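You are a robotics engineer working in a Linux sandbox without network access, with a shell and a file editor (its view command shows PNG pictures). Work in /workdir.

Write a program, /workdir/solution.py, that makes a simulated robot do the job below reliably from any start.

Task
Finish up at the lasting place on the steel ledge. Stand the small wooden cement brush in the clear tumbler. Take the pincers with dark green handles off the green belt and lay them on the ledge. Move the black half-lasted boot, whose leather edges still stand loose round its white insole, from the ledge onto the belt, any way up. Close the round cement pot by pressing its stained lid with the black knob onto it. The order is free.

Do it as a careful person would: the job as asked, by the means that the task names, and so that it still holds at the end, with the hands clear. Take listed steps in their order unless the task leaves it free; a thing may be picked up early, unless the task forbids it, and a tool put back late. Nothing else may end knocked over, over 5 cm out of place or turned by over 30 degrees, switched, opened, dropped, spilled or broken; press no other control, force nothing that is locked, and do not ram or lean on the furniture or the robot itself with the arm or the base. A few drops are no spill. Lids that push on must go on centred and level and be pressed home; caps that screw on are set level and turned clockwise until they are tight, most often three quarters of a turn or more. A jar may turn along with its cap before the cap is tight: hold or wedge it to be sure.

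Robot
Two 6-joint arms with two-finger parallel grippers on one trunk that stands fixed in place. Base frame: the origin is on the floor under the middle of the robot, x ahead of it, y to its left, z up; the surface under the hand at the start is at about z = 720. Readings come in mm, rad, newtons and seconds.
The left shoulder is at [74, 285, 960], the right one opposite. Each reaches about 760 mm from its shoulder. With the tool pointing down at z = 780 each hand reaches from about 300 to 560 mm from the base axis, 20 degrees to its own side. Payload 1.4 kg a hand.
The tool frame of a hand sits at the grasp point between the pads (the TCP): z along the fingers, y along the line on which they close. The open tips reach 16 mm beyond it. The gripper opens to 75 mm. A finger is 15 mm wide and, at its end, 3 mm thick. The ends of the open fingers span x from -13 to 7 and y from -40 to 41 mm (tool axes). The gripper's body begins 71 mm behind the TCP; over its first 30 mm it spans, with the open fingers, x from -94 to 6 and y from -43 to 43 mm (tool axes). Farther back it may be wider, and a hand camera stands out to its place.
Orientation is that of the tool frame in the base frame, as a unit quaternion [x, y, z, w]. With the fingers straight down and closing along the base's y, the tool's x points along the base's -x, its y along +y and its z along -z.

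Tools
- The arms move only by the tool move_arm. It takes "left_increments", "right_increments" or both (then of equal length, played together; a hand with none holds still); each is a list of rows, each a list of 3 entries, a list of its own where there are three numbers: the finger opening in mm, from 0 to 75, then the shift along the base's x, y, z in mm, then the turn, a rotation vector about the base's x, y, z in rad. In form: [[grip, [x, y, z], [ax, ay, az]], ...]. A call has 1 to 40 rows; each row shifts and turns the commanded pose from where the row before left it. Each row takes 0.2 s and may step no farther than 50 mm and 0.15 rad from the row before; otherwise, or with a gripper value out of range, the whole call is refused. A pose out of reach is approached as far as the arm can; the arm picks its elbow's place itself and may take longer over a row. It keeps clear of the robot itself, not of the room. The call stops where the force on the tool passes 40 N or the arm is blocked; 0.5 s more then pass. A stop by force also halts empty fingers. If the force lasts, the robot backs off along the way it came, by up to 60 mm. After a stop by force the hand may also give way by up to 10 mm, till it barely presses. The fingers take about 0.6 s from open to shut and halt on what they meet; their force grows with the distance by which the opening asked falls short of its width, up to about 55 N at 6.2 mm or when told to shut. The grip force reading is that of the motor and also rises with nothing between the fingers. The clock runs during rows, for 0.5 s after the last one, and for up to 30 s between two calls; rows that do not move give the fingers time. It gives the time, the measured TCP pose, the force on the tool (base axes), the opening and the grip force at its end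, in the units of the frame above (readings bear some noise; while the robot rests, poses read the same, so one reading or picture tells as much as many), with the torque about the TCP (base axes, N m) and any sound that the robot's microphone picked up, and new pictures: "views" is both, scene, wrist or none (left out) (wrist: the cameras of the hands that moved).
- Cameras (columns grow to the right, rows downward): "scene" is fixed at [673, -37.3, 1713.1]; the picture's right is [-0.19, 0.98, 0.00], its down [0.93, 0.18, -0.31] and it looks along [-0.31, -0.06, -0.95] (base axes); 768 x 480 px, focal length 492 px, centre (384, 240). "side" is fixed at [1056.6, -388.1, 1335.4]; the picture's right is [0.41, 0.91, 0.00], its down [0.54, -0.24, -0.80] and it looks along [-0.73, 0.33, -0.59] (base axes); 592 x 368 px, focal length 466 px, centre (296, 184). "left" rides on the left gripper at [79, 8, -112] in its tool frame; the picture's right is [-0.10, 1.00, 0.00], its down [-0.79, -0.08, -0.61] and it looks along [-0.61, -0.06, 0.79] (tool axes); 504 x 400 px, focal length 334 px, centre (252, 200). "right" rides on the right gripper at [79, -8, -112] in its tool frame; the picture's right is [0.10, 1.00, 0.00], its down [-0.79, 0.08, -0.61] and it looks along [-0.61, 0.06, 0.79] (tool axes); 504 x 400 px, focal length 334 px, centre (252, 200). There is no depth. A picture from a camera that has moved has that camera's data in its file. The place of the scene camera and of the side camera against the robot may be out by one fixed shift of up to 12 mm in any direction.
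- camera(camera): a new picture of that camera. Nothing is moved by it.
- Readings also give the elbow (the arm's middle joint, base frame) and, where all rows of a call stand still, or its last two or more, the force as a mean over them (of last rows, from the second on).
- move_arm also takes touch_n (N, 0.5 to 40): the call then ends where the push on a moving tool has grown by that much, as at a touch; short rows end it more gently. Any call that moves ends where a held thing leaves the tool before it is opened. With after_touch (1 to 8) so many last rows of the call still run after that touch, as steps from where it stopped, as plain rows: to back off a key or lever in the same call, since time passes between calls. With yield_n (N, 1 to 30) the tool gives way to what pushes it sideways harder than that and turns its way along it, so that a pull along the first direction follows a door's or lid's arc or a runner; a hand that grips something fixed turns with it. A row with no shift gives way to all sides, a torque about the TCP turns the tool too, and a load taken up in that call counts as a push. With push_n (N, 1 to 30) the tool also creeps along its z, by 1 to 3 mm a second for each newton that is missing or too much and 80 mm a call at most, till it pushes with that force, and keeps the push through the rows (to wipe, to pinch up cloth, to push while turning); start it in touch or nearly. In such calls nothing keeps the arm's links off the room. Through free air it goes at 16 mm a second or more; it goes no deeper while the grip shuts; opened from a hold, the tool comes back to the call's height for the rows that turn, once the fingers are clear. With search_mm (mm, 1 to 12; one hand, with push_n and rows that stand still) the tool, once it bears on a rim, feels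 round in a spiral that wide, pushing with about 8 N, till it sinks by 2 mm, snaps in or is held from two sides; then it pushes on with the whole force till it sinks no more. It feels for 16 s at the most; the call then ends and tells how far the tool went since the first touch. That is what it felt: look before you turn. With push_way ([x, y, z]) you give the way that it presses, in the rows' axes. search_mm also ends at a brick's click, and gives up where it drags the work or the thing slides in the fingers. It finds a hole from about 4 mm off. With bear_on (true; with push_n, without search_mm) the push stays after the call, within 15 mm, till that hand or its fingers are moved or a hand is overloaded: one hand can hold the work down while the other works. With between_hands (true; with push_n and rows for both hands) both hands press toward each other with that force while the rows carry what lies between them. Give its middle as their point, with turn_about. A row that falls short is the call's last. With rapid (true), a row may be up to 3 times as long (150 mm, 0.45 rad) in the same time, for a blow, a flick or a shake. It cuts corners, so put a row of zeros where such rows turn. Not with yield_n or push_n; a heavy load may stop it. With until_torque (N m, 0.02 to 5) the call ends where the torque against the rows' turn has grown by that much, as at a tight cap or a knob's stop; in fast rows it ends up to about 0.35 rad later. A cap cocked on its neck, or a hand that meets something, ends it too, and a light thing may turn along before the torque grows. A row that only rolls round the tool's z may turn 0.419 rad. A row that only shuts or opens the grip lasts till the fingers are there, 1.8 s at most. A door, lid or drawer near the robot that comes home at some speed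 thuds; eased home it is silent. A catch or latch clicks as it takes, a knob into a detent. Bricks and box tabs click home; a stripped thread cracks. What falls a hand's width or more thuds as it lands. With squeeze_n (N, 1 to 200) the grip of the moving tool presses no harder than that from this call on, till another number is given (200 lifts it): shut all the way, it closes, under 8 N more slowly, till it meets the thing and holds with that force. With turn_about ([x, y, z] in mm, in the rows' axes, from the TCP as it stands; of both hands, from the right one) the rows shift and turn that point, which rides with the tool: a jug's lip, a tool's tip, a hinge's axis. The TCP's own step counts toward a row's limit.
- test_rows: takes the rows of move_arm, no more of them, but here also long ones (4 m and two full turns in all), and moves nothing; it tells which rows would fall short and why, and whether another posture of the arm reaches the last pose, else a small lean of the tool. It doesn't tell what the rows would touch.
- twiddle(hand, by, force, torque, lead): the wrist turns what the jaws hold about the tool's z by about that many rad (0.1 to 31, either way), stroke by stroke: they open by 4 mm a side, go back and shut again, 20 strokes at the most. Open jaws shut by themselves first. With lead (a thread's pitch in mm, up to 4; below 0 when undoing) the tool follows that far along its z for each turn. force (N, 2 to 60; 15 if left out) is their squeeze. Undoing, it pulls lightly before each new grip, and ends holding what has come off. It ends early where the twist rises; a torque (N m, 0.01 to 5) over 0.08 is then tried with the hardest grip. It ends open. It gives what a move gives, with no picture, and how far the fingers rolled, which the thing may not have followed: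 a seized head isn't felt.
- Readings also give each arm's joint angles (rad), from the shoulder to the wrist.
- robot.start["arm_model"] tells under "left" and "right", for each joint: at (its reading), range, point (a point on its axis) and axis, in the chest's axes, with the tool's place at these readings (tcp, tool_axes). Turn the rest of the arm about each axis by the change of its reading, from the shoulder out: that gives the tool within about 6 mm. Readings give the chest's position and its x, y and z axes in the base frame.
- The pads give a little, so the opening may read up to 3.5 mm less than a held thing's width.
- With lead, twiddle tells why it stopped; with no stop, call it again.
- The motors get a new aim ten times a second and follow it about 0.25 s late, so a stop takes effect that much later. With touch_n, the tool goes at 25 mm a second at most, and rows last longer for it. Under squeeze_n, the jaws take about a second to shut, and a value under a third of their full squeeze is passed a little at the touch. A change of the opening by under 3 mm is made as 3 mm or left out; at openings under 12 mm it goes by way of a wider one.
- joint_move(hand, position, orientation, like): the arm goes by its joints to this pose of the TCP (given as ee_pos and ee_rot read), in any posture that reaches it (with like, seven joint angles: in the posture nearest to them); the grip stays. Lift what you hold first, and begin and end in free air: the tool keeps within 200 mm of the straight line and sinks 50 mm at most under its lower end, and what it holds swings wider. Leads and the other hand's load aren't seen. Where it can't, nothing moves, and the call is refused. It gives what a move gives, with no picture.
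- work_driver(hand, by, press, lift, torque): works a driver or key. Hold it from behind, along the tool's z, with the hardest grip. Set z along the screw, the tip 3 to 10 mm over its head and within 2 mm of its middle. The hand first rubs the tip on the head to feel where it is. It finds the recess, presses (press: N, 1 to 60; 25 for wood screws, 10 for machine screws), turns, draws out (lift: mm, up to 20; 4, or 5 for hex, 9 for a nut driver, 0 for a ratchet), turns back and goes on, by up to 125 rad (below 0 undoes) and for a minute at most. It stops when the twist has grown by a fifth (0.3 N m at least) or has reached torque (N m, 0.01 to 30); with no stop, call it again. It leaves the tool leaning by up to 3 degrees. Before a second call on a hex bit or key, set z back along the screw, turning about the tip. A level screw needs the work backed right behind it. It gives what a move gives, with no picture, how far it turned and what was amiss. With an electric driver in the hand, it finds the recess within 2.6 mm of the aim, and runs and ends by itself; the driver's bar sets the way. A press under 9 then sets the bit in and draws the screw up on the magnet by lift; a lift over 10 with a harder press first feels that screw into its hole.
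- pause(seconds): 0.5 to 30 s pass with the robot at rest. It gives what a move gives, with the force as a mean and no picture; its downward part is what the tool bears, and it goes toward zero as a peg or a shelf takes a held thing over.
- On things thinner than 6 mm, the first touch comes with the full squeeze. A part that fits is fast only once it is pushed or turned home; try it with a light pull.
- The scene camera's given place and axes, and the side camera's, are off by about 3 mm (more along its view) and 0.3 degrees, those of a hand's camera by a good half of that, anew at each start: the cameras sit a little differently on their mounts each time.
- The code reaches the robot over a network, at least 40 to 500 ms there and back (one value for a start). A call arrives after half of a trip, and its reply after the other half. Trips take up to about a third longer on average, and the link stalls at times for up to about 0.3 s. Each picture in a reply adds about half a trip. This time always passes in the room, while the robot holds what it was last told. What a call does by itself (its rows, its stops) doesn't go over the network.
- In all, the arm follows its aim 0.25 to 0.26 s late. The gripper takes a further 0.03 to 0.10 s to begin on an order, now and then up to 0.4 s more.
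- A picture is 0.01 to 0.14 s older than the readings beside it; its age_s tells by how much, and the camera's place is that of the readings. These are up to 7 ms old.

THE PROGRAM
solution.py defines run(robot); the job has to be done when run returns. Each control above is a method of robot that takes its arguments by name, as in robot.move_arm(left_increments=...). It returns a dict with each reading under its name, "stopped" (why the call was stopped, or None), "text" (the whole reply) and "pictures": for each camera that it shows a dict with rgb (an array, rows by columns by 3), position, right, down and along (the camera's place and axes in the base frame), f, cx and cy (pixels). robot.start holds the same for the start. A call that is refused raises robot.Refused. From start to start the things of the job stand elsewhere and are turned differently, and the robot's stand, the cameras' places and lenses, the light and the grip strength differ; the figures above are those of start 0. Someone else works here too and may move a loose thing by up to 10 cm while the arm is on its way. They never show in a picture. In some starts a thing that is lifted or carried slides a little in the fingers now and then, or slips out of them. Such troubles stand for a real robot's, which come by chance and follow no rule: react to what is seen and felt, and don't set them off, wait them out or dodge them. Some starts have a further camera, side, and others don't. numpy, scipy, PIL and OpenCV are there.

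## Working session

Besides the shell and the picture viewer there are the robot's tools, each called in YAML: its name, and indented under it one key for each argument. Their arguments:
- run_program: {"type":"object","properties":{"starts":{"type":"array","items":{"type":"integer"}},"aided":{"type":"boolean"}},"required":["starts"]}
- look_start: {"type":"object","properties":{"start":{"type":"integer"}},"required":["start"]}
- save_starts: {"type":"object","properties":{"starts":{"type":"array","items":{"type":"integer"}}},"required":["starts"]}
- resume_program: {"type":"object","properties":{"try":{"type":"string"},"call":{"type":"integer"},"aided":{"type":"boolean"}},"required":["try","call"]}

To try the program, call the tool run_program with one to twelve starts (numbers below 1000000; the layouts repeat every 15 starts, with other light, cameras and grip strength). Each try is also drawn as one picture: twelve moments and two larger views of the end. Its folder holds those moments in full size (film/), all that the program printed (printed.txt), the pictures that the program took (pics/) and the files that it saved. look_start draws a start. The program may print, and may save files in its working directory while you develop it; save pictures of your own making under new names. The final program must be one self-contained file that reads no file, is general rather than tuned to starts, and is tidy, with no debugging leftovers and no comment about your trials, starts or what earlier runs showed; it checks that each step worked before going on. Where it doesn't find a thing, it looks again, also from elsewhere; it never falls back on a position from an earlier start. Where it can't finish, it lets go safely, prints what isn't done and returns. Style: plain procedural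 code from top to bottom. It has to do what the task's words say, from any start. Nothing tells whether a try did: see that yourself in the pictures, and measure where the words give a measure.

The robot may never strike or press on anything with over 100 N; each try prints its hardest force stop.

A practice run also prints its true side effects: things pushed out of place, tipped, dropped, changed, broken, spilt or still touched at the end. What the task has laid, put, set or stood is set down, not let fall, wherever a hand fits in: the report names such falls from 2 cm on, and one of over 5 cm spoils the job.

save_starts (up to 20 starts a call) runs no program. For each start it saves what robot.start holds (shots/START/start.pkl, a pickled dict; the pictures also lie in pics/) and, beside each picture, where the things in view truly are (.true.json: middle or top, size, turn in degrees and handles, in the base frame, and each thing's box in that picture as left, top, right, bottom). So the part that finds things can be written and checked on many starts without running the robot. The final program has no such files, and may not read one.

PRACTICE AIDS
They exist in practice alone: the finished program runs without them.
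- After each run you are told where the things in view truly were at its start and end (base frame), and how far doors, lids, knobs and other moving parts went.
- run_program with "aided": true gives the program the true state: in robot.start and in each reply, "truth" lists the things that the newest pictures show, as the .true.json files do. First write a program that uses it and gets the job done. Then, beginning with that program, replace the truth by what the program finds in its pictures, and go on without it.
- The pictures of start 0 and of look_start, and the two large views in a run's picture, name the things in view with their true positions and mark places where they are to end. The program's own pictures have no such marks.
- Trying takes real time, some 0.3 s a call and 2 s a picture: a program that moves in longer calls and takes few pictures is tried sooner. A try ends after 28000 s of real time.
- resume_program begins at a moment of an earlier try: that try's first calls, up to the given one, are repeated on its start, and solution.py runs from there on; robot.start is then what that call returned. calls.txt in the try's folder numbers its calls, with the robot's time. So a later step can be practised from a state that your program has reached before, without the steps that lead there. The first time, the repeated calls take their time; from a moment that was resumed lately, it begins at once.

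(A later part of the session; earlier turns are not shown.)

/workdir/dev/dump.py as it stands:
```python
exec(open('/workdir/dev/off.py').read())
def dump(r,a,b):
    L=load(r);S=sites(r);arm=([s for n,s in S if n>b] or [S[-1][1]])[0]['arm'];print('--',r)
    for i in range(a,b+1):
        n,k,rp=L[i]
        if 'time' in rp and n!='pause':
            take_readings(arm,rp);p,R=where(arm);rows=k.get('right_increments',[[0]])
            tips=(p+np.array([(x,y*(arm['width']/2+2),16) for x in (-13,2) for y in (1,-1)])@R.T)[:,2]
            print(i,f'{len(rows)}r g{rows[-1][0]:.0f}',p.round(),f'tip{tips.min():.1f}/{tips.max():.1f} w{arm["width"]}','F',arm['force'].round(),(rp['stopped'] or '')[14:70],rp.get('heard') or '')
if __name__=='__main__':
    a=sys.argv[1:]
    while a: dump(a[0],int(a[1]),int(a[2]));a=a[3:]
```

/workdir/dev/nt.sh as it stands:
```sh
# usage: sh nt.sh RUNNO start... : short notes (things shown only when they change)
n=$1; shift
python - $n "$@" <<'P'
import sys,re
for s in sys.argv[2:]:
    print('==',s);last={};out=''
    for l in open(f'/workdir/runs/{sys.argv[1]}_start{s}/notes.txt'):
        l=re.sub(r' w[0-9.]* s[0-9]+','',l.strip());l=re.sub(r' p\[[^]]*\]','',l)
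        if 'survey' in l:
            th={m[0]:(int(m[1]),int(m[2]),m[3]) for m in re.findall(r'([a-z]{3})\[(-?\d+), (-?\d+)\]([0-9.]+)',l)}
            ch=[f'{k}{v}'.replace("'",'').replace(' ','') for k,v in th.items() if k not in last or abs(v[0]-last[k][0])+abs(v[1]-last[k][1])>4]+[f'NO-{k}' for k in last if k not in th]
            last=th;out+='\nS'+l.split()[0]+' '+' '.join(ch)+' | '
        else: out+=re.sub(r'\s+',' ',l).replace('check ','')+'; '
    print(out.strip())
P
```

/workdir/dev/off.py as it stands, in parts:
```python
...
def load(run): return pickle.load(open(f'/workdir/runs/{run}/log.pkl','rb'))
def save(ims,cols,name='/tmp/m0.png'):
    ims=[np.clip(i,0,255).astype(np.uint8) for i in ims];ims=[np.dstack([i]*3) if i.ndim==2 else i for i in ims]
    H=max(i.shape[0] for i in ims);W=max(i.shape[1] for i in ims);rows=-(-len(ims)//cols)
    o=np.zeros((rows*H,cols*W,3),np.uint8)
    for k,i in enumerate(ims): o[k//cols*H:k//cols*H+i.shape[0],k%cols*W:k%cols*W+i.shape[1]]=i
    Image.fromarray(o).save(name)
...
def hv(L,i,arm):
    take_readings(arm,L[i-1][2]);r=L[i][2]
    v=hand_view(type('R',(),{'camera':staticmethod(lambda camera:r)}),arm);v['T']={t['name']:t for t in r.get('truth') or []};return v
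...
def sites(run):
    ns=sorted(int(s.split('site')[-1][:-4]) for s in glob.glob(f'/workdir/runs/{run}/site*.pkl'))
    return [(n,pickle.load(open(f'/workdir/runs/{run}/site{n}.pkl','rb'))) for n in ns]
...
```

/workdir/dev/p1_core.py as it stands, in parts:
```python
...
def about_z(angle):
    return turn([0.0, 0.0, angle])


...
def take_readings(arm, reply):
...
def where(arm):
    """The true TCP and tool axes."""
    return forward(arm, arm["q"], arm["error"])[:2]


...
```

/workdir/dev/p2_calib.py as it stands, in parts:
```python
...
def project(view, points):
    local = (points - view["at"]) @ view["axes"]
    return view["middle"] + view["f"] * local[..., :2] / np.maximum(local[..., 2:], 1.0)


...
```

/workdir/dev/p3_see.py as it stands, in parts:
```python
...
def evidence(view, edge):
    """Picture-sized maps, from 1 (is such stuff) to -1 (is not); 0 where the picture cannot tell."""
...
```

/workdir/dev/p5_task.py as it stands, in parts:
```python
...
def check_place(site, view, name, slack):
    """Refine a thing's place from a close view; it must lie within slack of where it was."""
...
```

run_program:
  starts: [166,157,158,159,164,152]

```text
start 166: the program ran to its end; ended at 358 s after 222 calls; force stops 0; side effects: none; picture: runs/024_start166/film.png
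truly, at the start (base frame, mm): cement brush middle [457.0, -310.0, 720.0], turned 0.0 degrees; tea glass top [232.0, 25.0, 732.0], turned 0.0 degrees; lasting pincers middle [583.0, -114.0, 724.0], turned -22.0 degrees; steel ledge top [307.0, 350.0, 720.0], turned 0.0 degrees; half-lasted boot middle [330.0, -181.0, 755.0], turned -89.0 degrees; cement pot middle [360.0, -407.0, 751.0], turned 108.0 degrees; tumbler middle [232.0, 25.0, 766.0], turned 0.0 degrees; outer heel margin of the first open boot middle [246.0, -130.0, 790.0], turned to 72.0 degrees (shut 0.0, open 125.0); outer ball margin of the first open boot middle [247.0, -203.0, 799.0], turned to 72.0 degrees (shut 0.0, open 125.0); cement pot lid middle [510.0, -400.0, 733.0], turned 0.0 degrees; inner ball margin of the first open boot middle [241.0, -209.0, 731.0], turned to 72.0 degrees (shut 0.0, open 125.0); inner heel margin of the first open boot middle [241.0, -135.0, 730.0], turned to 72.0 degrees (shut 0.0, open 125.0); lasted boot middle [516.0, 116.0, 749.0], turned 84.0 degrees; green pincer handle middle [567.0, -135.0, 724.0], turned to 12.9 degrees (shut 0.0, open 32.0); start button middle [551.0, -717.0, 788.0], slid to -0.0 (shut 0.0, open 4.0)
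truly, at the end (base frame, mm): cement brush middle [244.0, 57.0, 816.0], turned 168.0 degrees; tea glass top [233.0, 26.0, 732.0], turned 0.0 degrees; lasting pincers middle [308.0, -299.0, 728.0], turned -104.0 degrees; steel ledge top [307.0, 350.0, 720.0], turned 0.0 degrees; half-lasted boot middle [580.0, -181.0, 751.0], turned -88.0 degrees; cement pot middle [361.0, -407.0, 751.0], turned 108.0 degrees; cement pot lid middle [361.0, -407.0, 792.0], turned -6.0 degrees; green pincer handle middle [302.0, -285.0, 728.0], turned to 0.0 degrees (shut 0.0, open 32.0); lasted boot middle [526.0, 446.0, 779.0], turned -19.0 degrees; start button middle [551.0, -717.0, 788.0], slid to -0.0 (shut 0.0, open 4.0); lasted boot middle [543.0, 638.0, 779.0], turned 2.0 degrees
truly, parts that move: outer heel margin of the first open boot turns from 0 (shut) to 125 (open) degrees: 72 at the start, 71.8 to 72 on the way, 71.8 at the end; outer ball margin of the first open boot turns from 0 (shut) to 125 (open) degrees: 72 at the start, 71.8 to 72 on the way, 71.8 at the end; inner ball margin of the first open boot turns from 0 (shut) to 125 (open) degrees: 72 at the start, 72 to 72.2 on the way, 72.2 at the end; inner heel margin of the first open boot turns from 0 (shut) to 125 (open) degrees: 72 at the start, 69.6 to 72 on the way, 70 at the end; green pincer handle turns from 0 (shut) to 32 (open) degrees: 12.9 at the start, -0 to 12.9 on the way, 0 at the end; start button slides from 0 (shut) to 4 (open) mm: -0 at the start, -0 to -0 on the way, -0 at the end; belt direction switch turns from -40 (shut) to 40 (open) degrees: -40 at the start, -40 to -40 on the way, -40 at the end; stop button slides from 0 (shut) to 4 (open) mm: -0 at the start, -0 to -0 on the way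, -0 at the end
All done.

start 157: the program ran to its end; ended at 398 s after 228 calls; force stops 0; side effects: none; picture: runs/024_start157/film.png
truly, at the start (base frame, mm): cement brush middle [457.0, -310.0, 720.0], turned 0.0 degrees; tea glass top [361.0, 114.0, 732.0], turned 83.0 degrees; lasting pincers middle [582.0, -103.0, 724.0], turned 148.0 degrees; steel ledge top [307.0, 350.0, 720.0], turned 0.0 degrees; half-lasted boot middle [330.0, -181.0, 755.0], turned -89.0 degrees; cement pot middle [334.0, -503.0, 751.0], turned 179.0 degrees; outer ball margin of the first open boot middle [247.0, -203.0, 799.0], turned to 72.0 degrees (shut 0.0, open 125.0); outer heel margin of the first open boot middle [246.0, -130.0, 790.0], turned to 72.0 degrees (shut 0.0, open 125.0); inner ball margin of the first open boot middle [241.0, -209.0, 731.0], turned to 72.0 degrees (shut 0.0, open 125.0); tumbler middle [361.0, 114.0, 766.0], turned 83.0 degrees; inner heel margin of the first open boot middle [241.0, -135.0, 730.0], turned to 72.0 degrees (shut 0.0, open 125.0); cement pot lid middle [510.0, -400.0, 733.0], turned 0.0 degrees; lasted boot middle [516.0, 116.0, 749.0], turned 84.0 degrees; green pincer handle middle [601.0, -85.0, 724.0], turned to 12.9 degrees (shut 0.0, open 32.0)
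truly, at the end (base frame, mm): cement brush middle [378.0, 143.0, 816.0], turned 152.0 degrees; tea glass top [362.0, 115.0, 732.0], turned 83.0 degrees; lasting pincers middle [313.0, -83.0, 728.0], turned -61.0 degrees; steel ledge top [307.0, 350.0, 720.0], turned 0.0 degrees; half-lasted boot middle [555.0, -309.0, 751.0], turned -80.0 degrees; cement pot middle [333.0, -503.0, 751.0], turned 179.0 degrees; cement pot lid middle [333.0, -503.0, 792.0], turned -25.0 degrees; flask cap middle [152.0, 722.0, 636.0], turned 0.0 degrees; outer ball margin of the first open boot middle [477.0, -344.0, 795.0], turned to 71.8 degrees (shut 0.0, open 125.0); inner ball margin of the first open boot middle [472.0, -351.0, 727.0], turned to 72.2 degrees (shut 0.0, open 125.0); start button middle [551.0, -717.0, 788.0], slid to -0.0 (shut 0.0, open 4.0); outer heel margin of the first open boot middle [464.0, -273.0, 786.0], turned to 71.8 degrees (shut 0.0, open 125.0); lasted boot middle [526.0, 446.0, 779.0], turned -19.0 degrees; lasted boot middle [543.0, 638.0, 779.0], turned 2.0 degrees; stop button middle [551.0, -783.0, 788.0], slid to -0.0 (shut 0.0, open 4.0)
truly, parts that move: outer ball margin of the first open boot turns from 0 (shut) to 125 (open) degrees: 72 at the start, 71.8 to 72 on the way, 71.8 at the end; outer heel margin of the first open boot turns from 0 (shut) to 125 (open) degrees: 72 at the start, 71.8 to 72 on the way, 71.8 at the end; inner ball margin of the first open boot turns from 0 (shut) to 125 (open) degrees: 72 at the start, 72 to 72.2 on the way, 72.2 at the end; inner heel margin of the first open boot turns from 0 (shut) to 125 (open) degrees: 72 at the start, 72 to 72.1 on the way, 72.1 at the end; green pincer handle turns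 from 0 (shut) to 32 (open) degrees: 12.9 at the start, -0 to 12.9 on the way, 0 at the end; start button slides from 0 (shut) to 4 (open) mm: -0 at the start, -0 to -0 on the way, -0 at the end; belt direction switch turns from -40 (shut) to 40 (open) degrees: -40 at the start, -40 to -40 on the way, -40 at the end; stop button slides from 0 (shut) to 4 (open) mm: -0 at the start, -0 to -0 on the way, -0 at the end
Trouble in standing the brush in the tumbler: the brush has moved
Trouble in laying the pincers on the ledge: the arm stopped: stopped in row 28 (right hand): the held thing left the tool; the commanded pose is now the measured one
All done.

start 158: the program ran to its end; ended at 472 s after 276 calls; force stops 0; side effects: none; picture: runs/024_start158/film.png
truly, at the start (base frame, mm): cement brush middle [457.0, -310.0, 720.0], turned 0.0 degrees; tea glass top [259.0, 94.0, 732.0], turned -95.0 degrees; lasting pincers middle [648.0, -157.0, 724.0], turned 166.0 degrees; steel ledge top [307.0, 350.0, 720.0], turned 0.0 degrees; half-lasted boot middle [330.0, -181.0, 755.0], turned -89.0 degrees; cement pot middle [259.0, -432.0, 751.0], turned -21.0 degrees; outer ball margin of the first open boot middle [247.0, -203.0, 799.0], turned to 72.0 degrees (shut 0.0, open 125.0); tumbler middle [259.0, 94.0, 766.0], turned -95.0 degrees; outer heel margin of the first open boot middle [246.0, -130.0, 790.0], turned to 72.0 degrees (shut 0.0, open 125.0); inner ball margin of the first open boot middle [241.0, -209.0, 731.0], turned to 72.0 degrees (shut 0.0, open 125.0); inner heel margin of the first open boot middle [241.0, -135.0, 730.0], turned to 72.0 degrees (shut 0.0, open 125.0); lasted boot middle [516.0, 116.0, 749.0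], turned 84.0 degrees; cement pot lid middle [510.0, -400.0, 733.0], turned 0.0 degrees
truly, at the end (base frame, mm): cement brush middle [268.0, 130.0, 816.0], turned 165.0 degrees; tea glass top [260.0, 98.0, 732.0], turned -96.0 degrees; lasting pincers middle [314.0, -272.0, 728.0], turned 120.0 degrees; steel ledge top [307.0, 350.0, 720.0], turned 0.0 degrees; half-lasted boot middle [573.0, -180.0, 751.0], turned -87.0 degrees; cement pot middle [260.0, -432.0, 751.0], turned -21.0 degrees; cement pot lid middle [260.0, -432.0, 792.0], turned -23.0 degrees; flask cap middle [152.0, 722.0, 636.0], turned 0.0 degrees; green pincer handle middle [328.0, -277.0, 728.0], turned to -0.0 degrees (shut 0.0, open 32.0); lasted boot middle [526.0, 446.0, 779.0], turned -19.0 degrees; start button middle [551.0, -717.0, 788.0], slid to -0.0 (shut 0.0, open 4.0); lasted boot middle [543.0, 638.0, 779.0], turned 2.0 degrees
truly, parts that move: outer ball margin of the first open boot turns from 0 (shut) to 125 (open) degrees: 72 at the start, 71.8 to 72 on the way, 71.8 at the end; outer heel margin of the first open boot turns from 0 (shut) to 125 (open) degrees: 72 at the start, 71.8 to 72 on the way, 71.8 at the end; inner ball margin of the first open boot turns from 0 (shut) to 125 (open) degrees: 72 at the start, 72 to 72.2 on the way, 72.2 at the end; inner heel margin of the first open boot turns from 0 (shut) to 125 (open) degrees: 72 at the start, 69.7 to 72 on the way, 70.1 at the end; start button slides from 0 (shut) to 4 (open) mm: -0 at the start, -0 to -0 on the way, -0 at the end; green pincer handle turns from 0 (shut) to 32 (open) degrees: 12.9 at the start, -0 to 12.9 on the way, -0 at the end; belt direction switch turns from -40 (shut) to 40 (open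) degrees: -40 at the start, -40 to -40 on the way, -40 at the end; stop button slides from 0 (shut) to 4 (open) mm: -0 at the start, -0 to -0 on the way, -0 at the end
Trouble in moving the boot onto the belt: the arm stopped: stopped in row 3 (right hand): the held thing left the tool; the commanded pose is now the measured one
Trouble in moving the boot onto the belt: the arm stopped: stopped in row 3 (right hand): the held thing left the tool; the commanded pose is now the measured one
Trouble in moving the boot onto the belt: the arm stopped: stopped in row 7 (right hand): the held thing left the tool; the commanded pose is now the measured one
All done.

start 159: the program ran to its end; ended at 367 s after 234 calls; force stops 0; side effects: none; picture: runs/024_start159/film.png
truly, at the start (base frame, mm): cement brush middle [457.0, -310.0, 720.0], turned 0.0 degrees; tea glass top [304.0, 24.0, 732.0], turned 110.0 degrees; lasting pincers middle [596.0, -134.0, 724.0], turned -44.0 degrees; steel ledge top [307.0, 350.0, 720.0], turned 0.0 degrees; half-lasted boot middle [330.0, -181.0, 755.0], turned -89.0 degrees; green belt top [690.0, 150.0, 716.0], turned 0.0 degrees; cement pot middle [240.0, -410.0, 751.0], turned -39.0 degrees; outer ball margin of the first open boot middle [247.0, -203.0, 799.0], turned to 72.0 degrees (shut 0.0, open 125.0); tumbler middle [304.0, 24.0, 766.0], turned 110.0 degrees; outer heel margin of the first open boot middle [246.0, -130.0, 790.0], turned to 72.0 degrees (shut 0.0, open 125.0); inner ball margin of the first open boot middle [241.0, -209.0, 731.0], turned to 72.0 degrees (shut 0.0, open 125.0); inner heel margin of the first open boot middle [241.0, -135.0, 730.0], turned to 72.0 degrees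 (shut 0.0, open 125.0); lasted boot middle [516.0, 116.0, 749.0], turned 84.0 degrees; cement pot lid middle [510.0, -400.0, 733.0], turned 0.0 degrees; green pincer handle middle [574.0, -147.0, 724.0], turned to 12.9 degrees (shut 0.0, open 32.0)
truly, at the end (base frame, mm): cement brush middle [319.0, 57.0, 816.0], turned 157.0 degrees; tea glass top [306.0, 27.0, 732.0], turned 109.0 degrees; lasting pincers middle [636.0, -100.0, 724.0], turned -40.0 degrees; steel ledge top [307.0, 350.0, 720.0], turned 0.0 degrees; half-lasted boot middle [534.0, -314.0, 751.0], turned -86.0 degrees; green belt top [690.0, 150.0, 716.0], turned 0.0 degrees; cement pot middle [240.0, -412.0, 751.0], turned -38.0 degrees; cement pot lid middle [240.0, -412.0, 792.0], turned -20.0 degrees; flask cap middle [152.0, 722.0, 636.0], turned 0.0 degrees; outer ball margin of the first open boot middle [453.0, -341.0, 795.0], turned to 71.9 degrees (shut 0.0, open 125.0); inner ball margin of the first open boot middle [447.0, -348.0, 727.0], turned to 72.1 degrees (shut 0.0, open 125.0); outer heel margin of the first open boot middle [447.0, -268.0, 786.0], turned to 71.8 degrees (shut 0.0, open 125.0); lasted boot middle [526.0, 446.0, 779.0], turned -19.0 degrees; lasted boot middle [543.0, 638.0, 779.0], turned 2.0 degrees; start button middle [551.0, -717.0, 788.0], slid to -0.0 (shut 0.0, open 4.0)
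truly, parts that move: outer ball margin of the first open boot turns from 0 (shut) to 125 (open) degrees: 72 at the start, 71.9 to 72 on the way, 71.9 at the end; outer heel margin of the first open boot turns from 0 (shut) to 125 (open) degrees: 72 at the start, 71.8 to 72 on the way, 71.8 at the end; inner ball margin of the first open boot turns from 0 (shut) to 125 (open) degrees: 72 at the start, 72 to 72.1 on the way, 72.1 at the end; inner heel margin of the first open boot turns from 0 (shut) to 125 (open) degrees: 72 at the start, 71.5 to 72 on the way, 71.6 at the end; green pincer handle turns from 0 (shut) to 32 (open) degrees: 12.9 at the start, 12.9 to 12.9 on the way, 12.9 at the end; start button slides from 0 (shut) to 4 (open) mm: -0 at the start, -0 to -0 on the way, -0 at the end; belt direction switch turns from -40 (shut) to 40 (open) degrees: -40 at the start, -40 to -40 on the way, -40 at the end; line lamp switch turns from -12 (shut) to 12 (open) degrees: 12 at the start, 12 to 12 on the way, 12 at the end
Trouble in laying the pincers on the ledge: the pincers has moved
Trouble in laying the pincers on the ledge: the pincers has moved
Trouble in laying the pincers on the ledge: the pincers has moved
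Trouble in laying the pincers on the ledge: the pincers has moved
Trouble in laying the pincers on the ledge: the pincers has moved
Trouble in laying the pincers on the ledge: the pincers has moved
Not done: laying the pincers on the ledge

start 164: the program ran to its end; ended at 334 s after 212 calls; force stops 0; side effects: none; picture: runs/024_start164/film.png
truly, at the start (base frame, mm): cement brush middle [457.0, -360.0, 720.0], turned 0.0 degrees; tea glass top [365.0, 75.0, 732.0], turned 6.0 degrees; lasting pincers middle [551.0, -162.0, 724.0], turned 163.0 degrees; steel ledge top [307.0, 300.0, 720.0], turned 0.0 degrees; half-lasted boot middle [330.0, -231.0, 755.0], turned -89.0 degrees; cement pot middle [361.0, -495.0, 751.0], turned -36.0 degrees; outer ball margin of the first open boot middle [247.0, -253.0, 799.0], turned to 72.0 degrees (shut 0.0, open 125.0); tumbler middle [365.0, 75.0, 766.0], turned 6.0 degrees; outer heel margin of the first open boot middle [246.0, -180.0, 790.0], turned to 72.0 degrees (shut 0.0, open 125.0); inner ball margin of the first open boot middle [241.0, -259.0, 731.0], turned to 72.0 degrees (shut 0.0, open 125.0); inner heel margin of the first open boot middle [241.0, -185.0, 730.0], turned to 72.0 degrees (shut 0.0, open 125.0); lasted boot middle [516.0, 66.0, 749.0], turned 84.0 degrees; green pincer handle middle [565.0, -140.0, 724.0], turned to 12.9 degrees (shut 0.0, open 32.0); cement pot lid middle [510.0, -450.0, 733.0], turned 0.0 degrees
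truly, at the end (base frame, mm): cement brush middle [382.0, 106.0, 816.0], turned 155.0 degrees; tea glass top [367.0, 77.0, 732.0], turned 6.0 degrees; lasting pincers middle [318.0, -151.0, 728.0], turned 104.0 degrees; steel ledge top [307.0, 300.0, 720.0], turned 0.0 degrees; half-lasted boot middle [563.0, -364.0, 751.0], turned -84.0 degrees; cement pot middle [361.0, -495.0, 751.0], turned -36.0 degrees; cement pot lid middle [361.0, -495.0, 792.0], turned -15.0 degrees; flask cap middle [152.0, 672.0, 636.0], turned 0.0 degrees; outer ball margin of the first open boot middle [483.0, -394.0, 795.0], turned to 71.8 degrees (shut 0.0, open 125.0); inner ball margin of the first open boot middle [477.0, -400.0, 727.0], turned to 72.1 degrees (shut 0.0, open 125.0); outer heel margin of the first open boot middle [475.0, -321.0, 786.0], turned to 71.8 degrees (shut 0.0, open 125.0); lasted boot middle [543.0, 588.0, 779.0], turned 2.0 degrees; inner heel margin of the first open boot middle [470.0, -327.0, 726.0], turned to 72.2 degrees (shut 0.0, open 125.0); lasted boot middle [526.0, 396.0, 779.0], turned -19.0 degrees
truly, parts that move: outer ball margin of the first open boot turns from 0 (shut) to 125 (open) degrees: 72 at the start, 71.8 to 72 on the way, 71.8 at the end; outer heel margin of the first open boot turns from 0 (shut) to 125 (open) degrees: 72 at the start, 71.8 to 72 on the way, 71.8 at the end; inner ball margin of the first open boot turns from 0 (shut) to 125 (open) degrees: 72 at the start, 72 to 72.1 on the way, 72.1 at the end; inner heel margin of the first open boot turns from 0 (shut) to 125 (open) degrees: 72 at the start, 72 to 72.2 on the way, 72.2 at the end; green pincer handle turns from 0 (shut) to 32 (open) degrees: 12.9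 at the start, -0 to 12.9 on the way, 0 at the end; start button slides from 0 (shut) to 4 (open) mm: -0 at the start, -0 to -0 on the way, -0 at the end; belt direction switch turns from -40 (shut) to 40 (open) degrees: -40 at the start, -40 to -40 on the way, -40 at the end; stop button slides from 0 (shut) to 4 (open) mm: -0 at the start, -0 to -0 on the way, -0 at the end
All done.

start 152: the program ran to its end; ended at 553 s after 372 calls; force stops 0; side effects: none; picture: runs/024_start152/film.png
truly, at the start (base frame, mm): cement brush middle [457.0, -310.0, 720.0], turned 0.0 degrees; tea glass top [351.0, 8.0, 732.0], turned -12.0 degrees; lasting pincers middle [691.0, -161.0, 724.0], turned -145.0 degrees; steel ledge top [307.0, 350.0, 720.0], turned 0.0 degrees; half-lasted boot middle [330.0, -181.0, 755.0], turned -89.0 degrees; cement pot middle [292.0, -403.0, 751.0], turned -164.0 degrees; tumbler middle [351.0, 8.0, 766.0], turned -12.0 degrees; outer ball margin of the first open boot middle [247.0, -203.0, 799.0], turned to 72.0 degrees (shut 0.0, open 125.0); outer heel margin of the first open boot middle [246.0, -130.0, 790.0], turned to 72.0 degrees (shut 0.0, open 125.0); inner heel margin of the first open boot middle [241.0, -135.0, 730.0], turned to 72.0 degrees (shut 0.0, open 125.0); lasted boot middle [516.0, 116.0, 749.0], turned 84.0 degrees; cement pot lid middle [510.0, -400.0, 733.0], turned 0.0 degrees
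truly, at the end (base frame, mm): cement brush middle [371.0, 39.0, 816.0], turned 149.0 degrees; tea glass top [354.0, 11.0, 732.0], turned -13.0 degrees; lasting pincers middle [316.0, 159.0, 728.0], turned -120.0 degrees; steel ledge top [307.0, 350.0, 720.0], turned 0.0 degrees; half-lasted boot middle [566.0, -194.0, 751.0], turned -83.0 degrees; cement pot middle [293.0, -403.0, 751.0], turned -164.0 degrees; cement pot lid middle [293.0, -403.0, 792.0], turned -12.0 degrees; flask cap middle [152.0, 722.0, 636.0], turned 0.0 degrees; lasted boot middle [526.0, 446.0, 779.0], turned -19.0 degrees; lasted boot middle [543.0, 638.0, 779.0], turned 2.0 degrees; start button middle [551.0, -717.0, 788.0], slid to -0.0 (shut 0.0, open 4.0)
truly, parts that move: outer ball margin of the first open boot turns from 0 (shut) to 125 (open) degrees: 72 at the start, 71.9 to 72 on the way, 71.9 at the end; outer heel margin of the first open boot turns from 0 (shut) to 125 (open) degrees: 72 at the start, 71.8 to 72 on the way, 71.8 at the end; inner heel margin of the first open boot turns from 0 (shut) to 125 (open) degrees: 72 at the start, 72 to 72.1 on the way, 72.1 at the end; start button slides from 0 (shut) to 4 (open) mm: -0 at the start, -0 to -0 on the way, -0 at the end; green pincer handle turns from 0 (shut) to 32 (open) degrees: 12.9 at the start, -0 to 12.9 on the way, 0 at the end; belt direction switch turns from -40 (shut) to 40 (open) degrees: -40 at the start, -40 to -40 on the way, -40 at the end; stop button slides from 0 (shut) to 4 (open) mm: -0 at the start, -0 to -0 on the way, -0 at the end
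Trouble in moving the boot onto the belt: the fingers do not get down round the pincers
Trouble in moving the boot onto the belt: the fingers do not get down round the pincers
Trouble in moving the boot onto the belt: the fingers do not get down round the pincers
Trouble in moving the boot onto the belt: the fingers do not get down round the pincers
Trouble in moving the boot onto the belt: the fingers do not get down round the pincers
Trouble in laying the pincers on the ledge: the fingers do not get down round the pincers
Trouble in laying the pincers on the ledge: the fingers do not get down round the pincers
Trouble in laying the pincers on the ledge: the arm stopped: stopped in row 5 (right hand): the held thing left the tool; the commanded pose is now the measured one
Trouble in laying the pincers on the ledge: the fingers do not get down round the pincers
All done.
```

```bash
cd /workdir/dev; sh nt.sh 024 159 152 158 157 | grep -v '^S[0-9]* lid.*| [0-9]* \(pot\|tumbler\)' | cut -c1-250
```

```text
== 159
S143 bru(321,39,1.00) | 146 boot [-1. 5.] 0.76/1.00; 150 boot [ 0. -4.] 0.77/1.00; 153 down [-1.1 0.6 -0.5] F2; 154 shut 39.7; 158 dragged F-2; 
S167 boo(480,-403,0.95) | 170 pincers [ 1.5 -2.3] 0.40/0.86; 173 pincers [26.4 39.1] 0.30/0.82; 
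S177 pin(632,-106,0.66) | 180 pincers [-0. -0.] 0.36/0.83; 184 pincers [-0.2 -0.6] 0.28/0.93; 
S188  | 191 pincers [-0.3 -0.7] 0.35/0.82; 196 pincers [-0.5 -1. ] 0.31/0.97; 
S200  | 203 pincers [-0.2 -0.4] 0.34/0.81; 207 pincers [-0.3 -0.6] 0.27/0.95; 
S211  | 214 pincers [-0.2 -0.4] 0.35/0.82; 219 pincers [0.3 0.7] 0.28/0.93; 
S223  | 226 pincers [-0.2 -0.6] 0.36/0.83; 230 pincers [-0.2 -0.5] 0.27/0.94; 
S234  |
== 152
S139 tum(355,14,0.83) bru(381,-4,1.00) | 142 pincers [-0.1 0.1] 0.72/0.91; 147 pincers [-0.4 0.6] 0.74/0.98; 154 down [5. 0. 4.3] F10; 
S158  | 161 pincers [-0.6 0.6] 0.74/1.00; 165 pincers [-0.7 0.8] 0.66/0.99; 171 down [ 4.7 -1.7 4.3] F8; 
S175  | 178 pincers [-0.5 0.5] 0.74/1.00; 183 pincers [-0.6 0.6] 0.67/1.00; 189 down [ 6.4 -0.6 3.9] F8; 190 shut 27.8; 
S200 pin(615,-180,0.68) | 203 pincers [1.8 1.9] 0.58/0.81; 207 pincers [0. 1.1] 0.61/0.82; 213 down [ 0. -2.2 4.2] F8; 
S217  | 220 pincers [0. 1.1] 0.63/0.84; 223 pincers [-0.4 0.6] 0.64/0.84; 229 down [ 2.1 -0.4 4.2] F9; 
S233  | 236 pincers [0.6 0.7] 0.55/0.77; 239 pincers [-0.3 0.7] 0.62/0.83; 245 down [-1.1 -1.4 4.2] F9; 
S249  | 252 pincers [1.9 1.2] 0.56/0.77; 255 pincers [-0.1 1.2] 0.64/0.84; 267 down [3.1 1. 4.4] F8; 
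S271  | 274 pincers [-0.4 0.6] 0.62/0.82; 279 pincers [-0.6 0.6] 0.67/0.87; 285 down [-2.8 -1.6 4.3] F8; 
S289  | 292 pincers [0.1 1.1] 0.62/0.82; 295 pincers [-0.3 0.7] 0.64/0.84; 301 down [ 0. -1.9 4. ] F9; 302 shut 43.5; 
S310 pin(618,-172,0.68) | 313 pincers [2.6 1.2] 0.52/0.75; 316 pincers [-0.1 1.3] 0.62/0.83; 321 down [-0.4 -0.3 4.3] F9; 
S325  | 328 pincers [0.8 1. ] 0.59/0.80; 331 pincers [0.1 0.2] 0.63/0.83; 338 down [-2.5 -2.3 3.8] F8; 339 shut 43.0; 
S350 pin(324,167,0.75) | 353 boot [4. 3.] 0.75/1.00; 356 boot [-1. -4.] 0.78/1.00; 359 down [1.3 0. 0.1] F2; 360 shut 37.0; 364 dragged F-0; 
S372 boo(519,-282,0.93) |
== 158
S135 tum(252,99,0.59) bru(260,119,1.00) | 138 pincers [-0. -0.6] 0.71/0.89; 142 pincers [-0.1 -1.4] 0.73/0.97; 148 down [-0.4 2.1 1.3] F8; 149 shut 42.8; 
S156  | 159 pincers [-0.1 -0.6] 0.68/0.88; 162 pincers [-0.1 -1.2] 0.72/0.95; 168 down [-0.2 0.6 1.5] F9; 169 shut 43.0; 
S176 pin(655,-161,0.64) | 179 pincers [-0.1 -0.6] 0.70/0.89; 183 pincers [-0.2 -1. ] 0.73/0.96; 190 down [1.8 2.4 1.3] F8; 191 shut 43.0; 
S197 pin(636,-165,0.65) | 200 pincers [ 0.6 -0.5] 0.65/0.84; 205 pincers [-0.2 -1. ] 0.76/0.96; 212 down [-0.9 -0.5 1.2] F9; 213 shut 42.8; 
S225 pin(518,-443,0.69) | 228 boot [2. 3.] 0.74/1.00; 232 boot [1. 0.] 0.76/1.00; 236 down [-0.6 0.5 -1.5] F0; 237 shut 40.8; 241 dragged F-0; 
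S249 boo(509,-259,0.94) | 252 pincers [ 1. -2.] 0.51/0.73; 256 pincers [0. 1.] 0.50/0.73; 264 down [ 0.4 0.4 -0.9] F9; 265 shut 43.8; 
S276 pin(312,-282,0.80) |
== 157
S109 bru(461,-254,0.70) | 112 tumbler [ 4.5 -3. ] 0.90/1.00; 115 brush [0. 0.] 0.35/0.46; 120 brush [-1. 2.] 0.38/0.50; 128 down [ 2.2 -1.3 -4.4] F9; 129 shut 7.7; 134 scene [ 1.5 -1.5 0. ] 0.54 F-2; 145 lag 6.6 F1; 149 stood 1.00 15 F0; 
S153 bru(364,109,1.00) | 156 boot [0. 1.] 0.78/1.00; 160 boot [-1. -4.] 0.82/1.00; 165 down [-0.6 0.4 -0.6] F-1; 166 shut 38.4; 170 dragged F-0; 
S178 boo(502,-400,0.94) | 181 pincers [ 1.5 -2. ] 0.68/0.82; 186 pincers [-0.1 -1.3] 0.72/0.86; 192 down [0.1 1.5 1.5] F9; 193 shut 43.2; 
S201 pin(394,-75,0.99) | 204 pincers [0. 0.] 0.71/0.63; 209 pincers [0. 0.] 0.74/0.67; 215 down [-0.4 -0.4 -1. ] F9; 216 shut 43.7; 
S228 pin(302,-78,0.75) |
```

```bash
cd /workdir/dev; cat > /tmp/c.py <<'P'
exec(open('/workdir/dev/off.py').read())
import re
rows=[]
for run in sorted(glob.glob('/workdir/runs/02[2-4]_*')):
    run=run.split('/')[-1];L=load(run);S=sites(run);lines=open(f'/workdir/runs/{run}/notes.txt').read().split('\n');o=run[9:]+' '
    last=None
    for a,l in enumerate(lines):
        m=re.match(r'(\d+) check (\w+)',l)
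        if m: last=m[2]
        m=re.match(r'(\d+) down \[(.*?)\]',l)
        if m and last in('brush','pincers'):
            i=int(m[1]);res=float(m[2].split()[2]);arm=([s for n,s in S if n>i] or [S[-1][1]])[0]['arm'];take_readings(arm,L[i][2]);p,R=where(arm)
            t=(last[0],round(R[2,0],2),round(R[2,1],2),round(np.degrees(arm['q'][2])),res);rows.append((run[9:],*t))
    del L
pickle.dump(rows,open('/tmp/down.pkl','wb'))
import itertools
for k,g in itertools.groupby(rows,key=lambda r:r[0]):
    seen=[];
    for r in g:
        if not any(abs(r[2]-s[2])<.06 and abs(r[5]-s[5])<1 and r[1]==s[1] for s in seen): seen.append(r)
    print(k,' '.join(f"{r[1]}{r[2]:+.2f}/{r[4]}:{r[5]:+.1f}" for r in seen))
P
python /tmp/c.py; python - <<'P'
exec(open('/workdir/dev/off.py').read())
L=load('024_start159');S=dict(sites('024_start159'))
def draw(v,th,col=(255,0,0)):
    im=v['rgb'].copy()
    for st,w,pts in th['shape']:
        P=th['at']+np.c_[pts,np.zeros(len(pts))]@about_z(th['yaw']).T
        cv2.polylines(im,[np.int32(project(v,P))],w==0,col,1)
    return im
ims=[];s=S[177];arm=S[188]['arm'];s['arm']=arm
for i in (180,184):
    v=hv(L,i,arm)
    try: check_place(s,v,'pincers',28)
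    except Trouble: pass
    ims+=[draw(v,s['things']['pincers'])[:300],(evidence(v,s['edge'])['steel'][:300]+1)*127];print(i,np.degrees(arm['q']),where(arm)[1][:,2]*100)
save(ims,2)
P
```

```text
137 b+0.55/77:-2.3 p-0.69/41:+3.1 p-0.10/50:-0.7
139 b+0.00/95:-3.5 b+0.46/89:-6.6 p+0.30/44:-6.9
140 b+0.54/70:-4.9 p-0.00/40:-2.3
141 b+0.53/60:-4.9 p+0.11/34:+7.2
145 b+0.53/96:-0.9 p-0.20/55:-0.3 p-0.00/79:+0.5
150 b+0.53/79:-7.9 p-0.38/49:-1.3 p-0.09/61:-4.0
151 b+0.44/73:-7.3 b+0.00/82:-4.1 p-0.40/52:-0.1
153 b+0.54/70:-0.3 p+0.40/48:-1.2 p+0.00/59:+1.9
155 b+0.53/73:-7.1 p-0.00/45:-4.2
156 b+0.54/64:-7.3 p+0.00/62:-3.5 p+0.00/76:-2.3 p+0.10/59:-3.7
162 b+0.55/63:-0.0 p-0.00/55:+2.7 p+0.11/56:+0.1
152 b+0.54/77:+2.7 p-0.70/47:+4.3 p-0.38/47:+4.2 p-0.48/63:+4.2 p-0.56/73:+4.3
157 b+0.55/89:-4.4 p-0.48/57:+1.5 p+0.00/98:-1.0
158 b+0.53/77:-3.2 p-0.64/59:+1.3 p-0.56/54:+1.2 p-0.09/55:-0.9
159 b+0.52/82:-7.6
164 b-0.00/101:-5.7 b+0.53/67:-7.3 p-0.19/52:-3.4
166 b+0.45/75:-3.6 p-0.39/53:+1.7 p+0.00/76:+0.0
180 [ 30.6  53.   71.4  27.5 120.1  49.9] [ 59.3 -24.  -76.8]
184 [ 27.6  63.2  63.2  24.2 119.9  48.4] [ 59.6 -26.  -76. ]
```

View /tmp/m0.png

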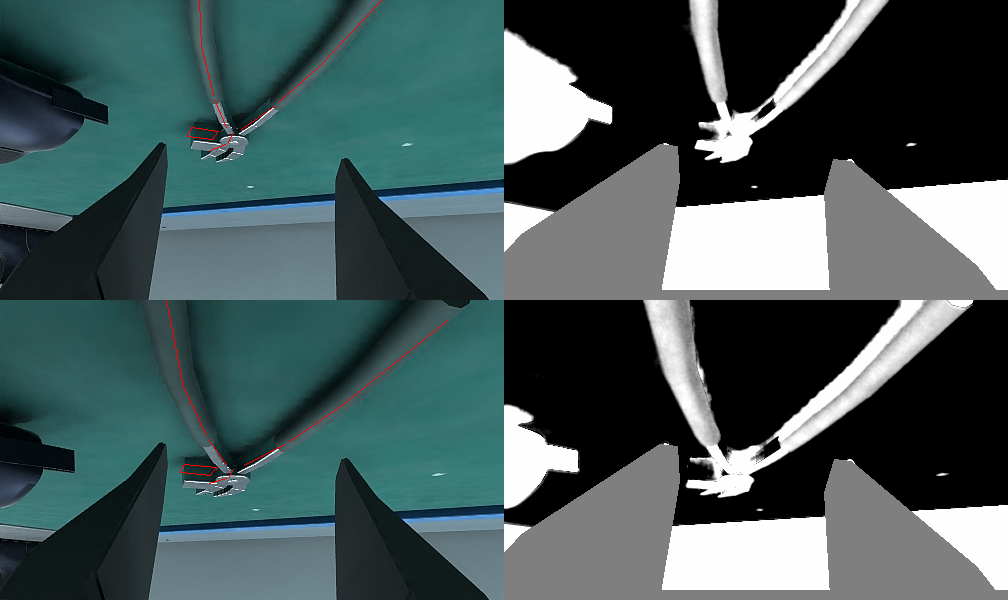

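```bash
cd /workdir/dev; python dump.py 024_start158 148 150 024_start158 168 170 024_start158 190 192 024_start158 212 215 024_start157 192 196 024_start152 301 304 | cut -c1-120; python - <<'P'
exec(open('/workdir/dev/off.py').read())
L=load('024_start158')
for i in (149,150,169,170,192,214): print(i,L[i][2]['time'],L[i][2]['right_grip_force'],L[i][2]['right_width'],L[i][2]['right_ft_torque'])
print(L[150][2]['text'][:300]); print(list(L[0][2]['pictures']))
P
```

```text
-- 024_start158
148 2r g75 [ 638. -152.  731.] tip717.1/727.1 w74.5 F [-16.  -5.   8.]  
149 6r g0 [ 642. -154.  731.] tip717.8/727.7 w42.8 F [-2.  0.  7.]  
150 7r g0 [ 623. -160.  738.] tip722.6/733.3 w42.8 F [ 2.  1. -7.]  
-- 024_start158
168 2r g75 [ 641. -155.  731.] tip717.2/727.2 w74.8 F [-10.  -2.   9.]  
169 6r g0 [ 646. -154.  732.] tip718.4/728.4 w43.0 F [-3. -0.  8.]  
170 7r g0 [ 626. -158.  740.] tip724.9/735.2 w42.8 F [ 7.  2. -8.]  
-- 024_start158
190 2r g75 [ 647. -158.  731.] tip717.3/727.3 w75.0 F [-13.  -2.   8.]  
191 6r g0 [ 650. -159.  732.] tip718.2/728.1 w43.0 F [-2.  0.  7.]  
192 7r g0 [ 643. -159.  764.] tip750.6/760.2 w0.0 F [-0. -1.  0.]  7 (right hand): the held thing left the tool; the com
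-- 024_start158
212 2r g75 [ 627. -165.  732.] tip716.8/726.0 w74.5 F [-14.  -3.   9.]  
213 6r g0 [ 631. -165.  732.] tip717.3/726.0 w42.8 F [-6. -1.  7.]  
214 7r g0 [ 614. -169.  741.] tip725.5/735.0 w42.8 F [ 5.  1. -7.]  
215 3r g0 [ 629. -163.  774.] tip759.5/768.2 w42.8 F [14.  4. -7.]  
-- 024_start157
192 2r g75 [ 573. -101.  732.] tip717.4/724.7 w74.9 F [-10.  -4.   9.]  
193 6r g0 [ 576. -102.  733.] tip717.7/725.1 w43.2 F [-7. -2.  7.]  
194 7r g0 [ 560. -109.  746.] tip729.6/739.0 w43.2 F [-2. -0. -7.]  
195 3r g0 [ 576. -102.  776.] tip761.5/768.8 w43.2 F [ 2.  0. -7.]  
196 28r g0 [ 315. -147.  778.] tip763.3/770.4 w0.0 F [ 1.  1. -3.]  28 (right hand): the held thing left the tool; the c
-- 024_start152
301 2r g75 [ 608. -186.  737.] tip719.7/732.1 w74.6 F [-12.  -3.   9.]  
302 6r g0 [ 617. -189.  736.] tip720.3/729.4 w43.5 F [ 2. -2.  8.]  
303 7r g0 [ 599. -195.  751.] tip734.2/744.1 w43.5 F [-0.  0. -6.]  
304 3r g0 [ 620. -190.  783.] tip767.1/776.1 w43.5 F [14.  2. -6.]  
149 243.4 50.2 42.8 [0.01, 0.04, -0.04]
150 245.6 49.9 42.8 [-0.05, -0.01, -0.06]
169 281.3 50.3 43.0 [0.31, -0.04, 0.06]
170 283.5 49.7 42.8 [-0.02, -0.04, -0.09]
192 323.6 38.3 0.0 [0.0, 0.03, 0.0]
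214 362.0 49.9 42.8 [-0.04, -0.05, -0.01]
time: 245.6
left_ee_pos: [170.4, 560.8, 979.2]
left_ee_rot: [-0.525, 0.851, 0.001, -0.003]
left_contact_force: [1.8, 2.1, 0.7]
left_ft_torque: [0.04, 0.04, 0.0]
left_width: 75.0
left_grip_force: 0.0
left_joint angles: [-1.159, 0.211, 0.0, 1.593, 1.339, 1.576, -0.054]
left_elbow: [90.0, 369.1, 1217.8
['scene', 'right', 'left', 'side']
```

```bash
cd /workdir/dev; cat > /workdir/solution.py <<'P'
import numpy as np
from scipy.spatial.transform import Rotation
np.set_printoptions(suppress=True,precision=1)
def run(robot):
    def show(r):
        t=[t for t in robot.camera(camera='scene')['truth']+robot.camera(camera='right')['truth'] if t['name']=='lasting pincers']
        p=np.array(r['right_ee_pos'])
        print(r['time'],p.round(),r['right_width'],round(r['right_contact_force'][2]),(np.array(t[0]['centre'])-p,t[0]['tilt']) if t else None,(r['stopped'] or '')[:12])
    show(robot.pause(seconds=0.5))
    for k in range(6):
        show(robot.move_arm(right_increments=[[0,[0,0,5],[0,0,0]]]*3))
    for k in range(4):
        show(robot.pause(seconds=2))
P
```

```text
(no output)
```

resume_program:
  try: "024_start158"
  call: 149
  aided: true

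```text
start 158: the program ran to its end; ended at 272 s after 33 calls; force stops 0; side effects: none; picture: runs/025_start158/film.png
truly, at the start (base frame, mm): cement brush middle [457.0, -310.0, 720.0], turned 0.0 degrees; tea glass top [259.0, 94.0, 732.0], turned -95.0 degrees; lasting pincers middle [648.0, -157.0, 724.0], turned 166.0 degrees; steel ledge top [307.0, 350.0, 720.0], turned 0.0 degrees; half-lasted boot middle [330.0, -181.0, 755.0], turned -89.0 degrees; cement pot middle [259.0, -432.0, 751.0], turned -21.0 degrees; outer ball margin of the first open boot middle [247.0, -203.0, 799.0], turned to 72.0 degrees (shut 0.0, open 125.0); tumbler middle [259.0, 94.0, 766.0], turned -95.0 degrees; outer heel margin of the first open boot middle [246.0, -130.0, 790.0], turned to 72.0 degrees (shut 0.0, open 125.0); inner ball margin of the first open boot middle [241.0, -209.0, 731.0], turned to 72.0 degrees (shut 0.0, open 125.0); inner heel margin of the first open boot middle [241.0, -135.0, 730.0], turned to 72.0 degrees (shut 0.0, open 125.0); lasted boot middle [516.0, 116.0, 749.0], turned 84.0 degrees; cement pot lid middle [510.0, -400.0, 733.0], turned 0.0 degrees
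truly, at the end (base frame, mm): cement brush middle [268.0, 130.0, 816.0], turned 165.0 degrees; tea glass top [260.0, 98.0, 732.0], turned -96.0 degrees; lasting pincers middle [625.0, -158.0, 724.0], turned 173.0 degrees; steel ledge top [307.0, 350.0, 720.0], turned 0.0 degrees; half-lasted boot middle [330.0, -181.0, 755.0], turned -89.0 degrees; cement pot middle [260.0, -432.0, 751.0], turned -21.0 degrees; green pincer handle middle [637.0, -149.0, 724.0], turned to 0.0 degrees (shut 0.0, open 32.0); lasted boot middle [516.0, 116.0, 749.0], turned 84.0 degrees; lasted boot middle [640.0, 192.0, 749.0], turned 102.0 degrees; flask cap middle [152.0, 722.0, 636.0], turned 0.0 degrees; outer heel margin of the first open boot middle [246.0, -130.0, 790.0], turned to 72.0 degrees (shut 0.0, open 125.0); outer ball margin of the first open boot middle [247.0, -203.0, 799.0], turned to 72.0 degrees (shut 0.0, open 125.0); inner heel margin of the first open boot middle [241.0, -135.0, 730.0], turned to 72.0 degrees (shut 0.0, open 125.0); inner ball margin of the first open boot middle [241.0, -209.0, 731.0], turned to 72.0 degrees (shut 0.0, open 125.0); lasted boot middle [526.0, 446.0, 779.0], turned -19.0 degrees; lasted boot middle [543.0, 638.0, 779.0], turned 2.0 degrees
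truly, parts that move: outer ball margin of the first open boot turns from 0 (shut) to 125 (open) degrees: 72 at the start, 72 to 72 on the way, 72 at the end; outer heel margin of the first open boot turns from 0 (shut) to 125 (open) degrees: 72 at the start, 72 to 72 on the way, 72 at the end; inner ball margin of the first open boot turns from 0 (shut) to 125 (open) degrees: 72 at the start, 72 to 72 on the way, 72 at the end; inner heel margin of the first open boot turns from 0 (shut) to 125 (open) degrees: 72 at the start, 72 to 72 on the way, 72 at the end; start button slides from 0 (shut) to 4 (open) mm: -0 at the start, -0 to -0 on the way, -0 at the end; green pincer handle turns from 0 (shut) to 32 (open) degrees: 12.9 at the start, -0 to 12.9 on the way, 0 at the end; belt direction switch turns from -40 (shut) to 40 (open) degrees: -40 at the start, -40 to -40 on the way, -40 at the end; stop button slides from 0 (shut) to 4 (open) mm: -0 at the start, -0 to -0 on the way, -0 at the end
244.7 [ 647. -155.  730.] 42.8 6 (array([ 2.6,  4.1, -5.8]), 1) 
246.7 [ 648. -156.  731.] 42.8 -1 (array([ 2.3,  4.6, -6.7]), 1) 
248.7 [ 644. -156.  732.] 42.8 -4 (array([ 1.8,  3.6, -8. ]), 1) 
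250.7 [ 634. -158.  733.] 42.8 -5 (array([ 1.4,  3.9, -9.3]), 1) 
252.7 [ 622. -160.  735.] 42.8 -7 (array([  1.2,   3.2, -10.4]), 2) 
254.8 [ 621. -160.  749.] 42.8 -7 (array([  1.2,   3.4, -12. ]), 7) 
257.0 [ 634. -156.  788.] 0.0 -3 (array([ -8.8,  -2.3, -63.7]), 1) stopped in r
260.5 [ 633. -156.  786.] 0.0 0 (array([ -7.6,  -1.7, -62.2]), 1) 
264.0 [ 633. -156.  786.] 0.0 0 (array([ -7.6,  -1.7, -62.2]), 1) 
267.4 [ 633. -156.  786.] 0.0 -1 (array([ -7.6,  -1.7, -62.2]), 1) 
270.8 [ 633. -156.  786.] 0.0 0 (array([ -7.6,  -1.7, -62.2]), 1)
```

```bash
cd /workdir/runs/025_start158; ls pics film | head -50 | tr '\n' ' '; python - <<'P'
import json,glob,numpy as np
from PIL import Image
fs=sorted(glob.glob('pics/*_right.png'));print(fs)
for f in fs[:8]:
    j=json.load(open(f[:-4]+'.json'));print(f,np.round(np.degrees(np.arcsin(j['along'][2])),1))
ims=[Image.open(fs[k]).crop((0,0,504,280)) for k in (0,4,5)]
o=Image.new('RGB',(1512,280))
for k,i in enumerate(ims): o.paste(i,(504*k,0))
o.save('/tmp/m0.png')
P
```

```text
film: 00_0s.png 01_27s.png 02_53s.png 03_71s.png 04_94s.png 05_121s.png 06_153s.png 07_197s.png 08_245s.png 09_251s.png 10_261s.png 11_272s.png  pics: 182_scene.json 182_scene.png 183_right.json 183_right.png 185_scene.json 185_scene.png 186_right.json 186_right.png 188_scene.json 188_scene.png 189_right.json 189_right.png 191_scene.json 191_scene.png 192_right.json 192_right.png 194_scene.json 194_scene.png 195_right.json 195_right.png 197_scene.json 197_scene.png 198_right.json 198_right.png 200_scene.json 200_scene.png 201_right.json 201_right.png 203_scene.json 203_scene.png 204_right.json 204_right.png 206_scene.json 206_scene.png 207_right.json ['pics/183_right.png', 'pics/186_right.png', 'pics/189_right.png', 'pics/192_right.png', 'pics/195_right.png',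 'pics/198_right.png', 'pics/201_right.png', 'pics/204_right.png', 'pics/207_right.png', 'pics/210_right.png', 'pics/213_right.png']
pics/183_right.png -13.3
pics/186_right.png -12.8
pics/189_right.png -13.6
pics/192_right.png -16.1
pics/195_right.png -19.0
pics/198_right.png -19.3
pics/201_right.png -16.9
pics/204_right.png -16.9
```

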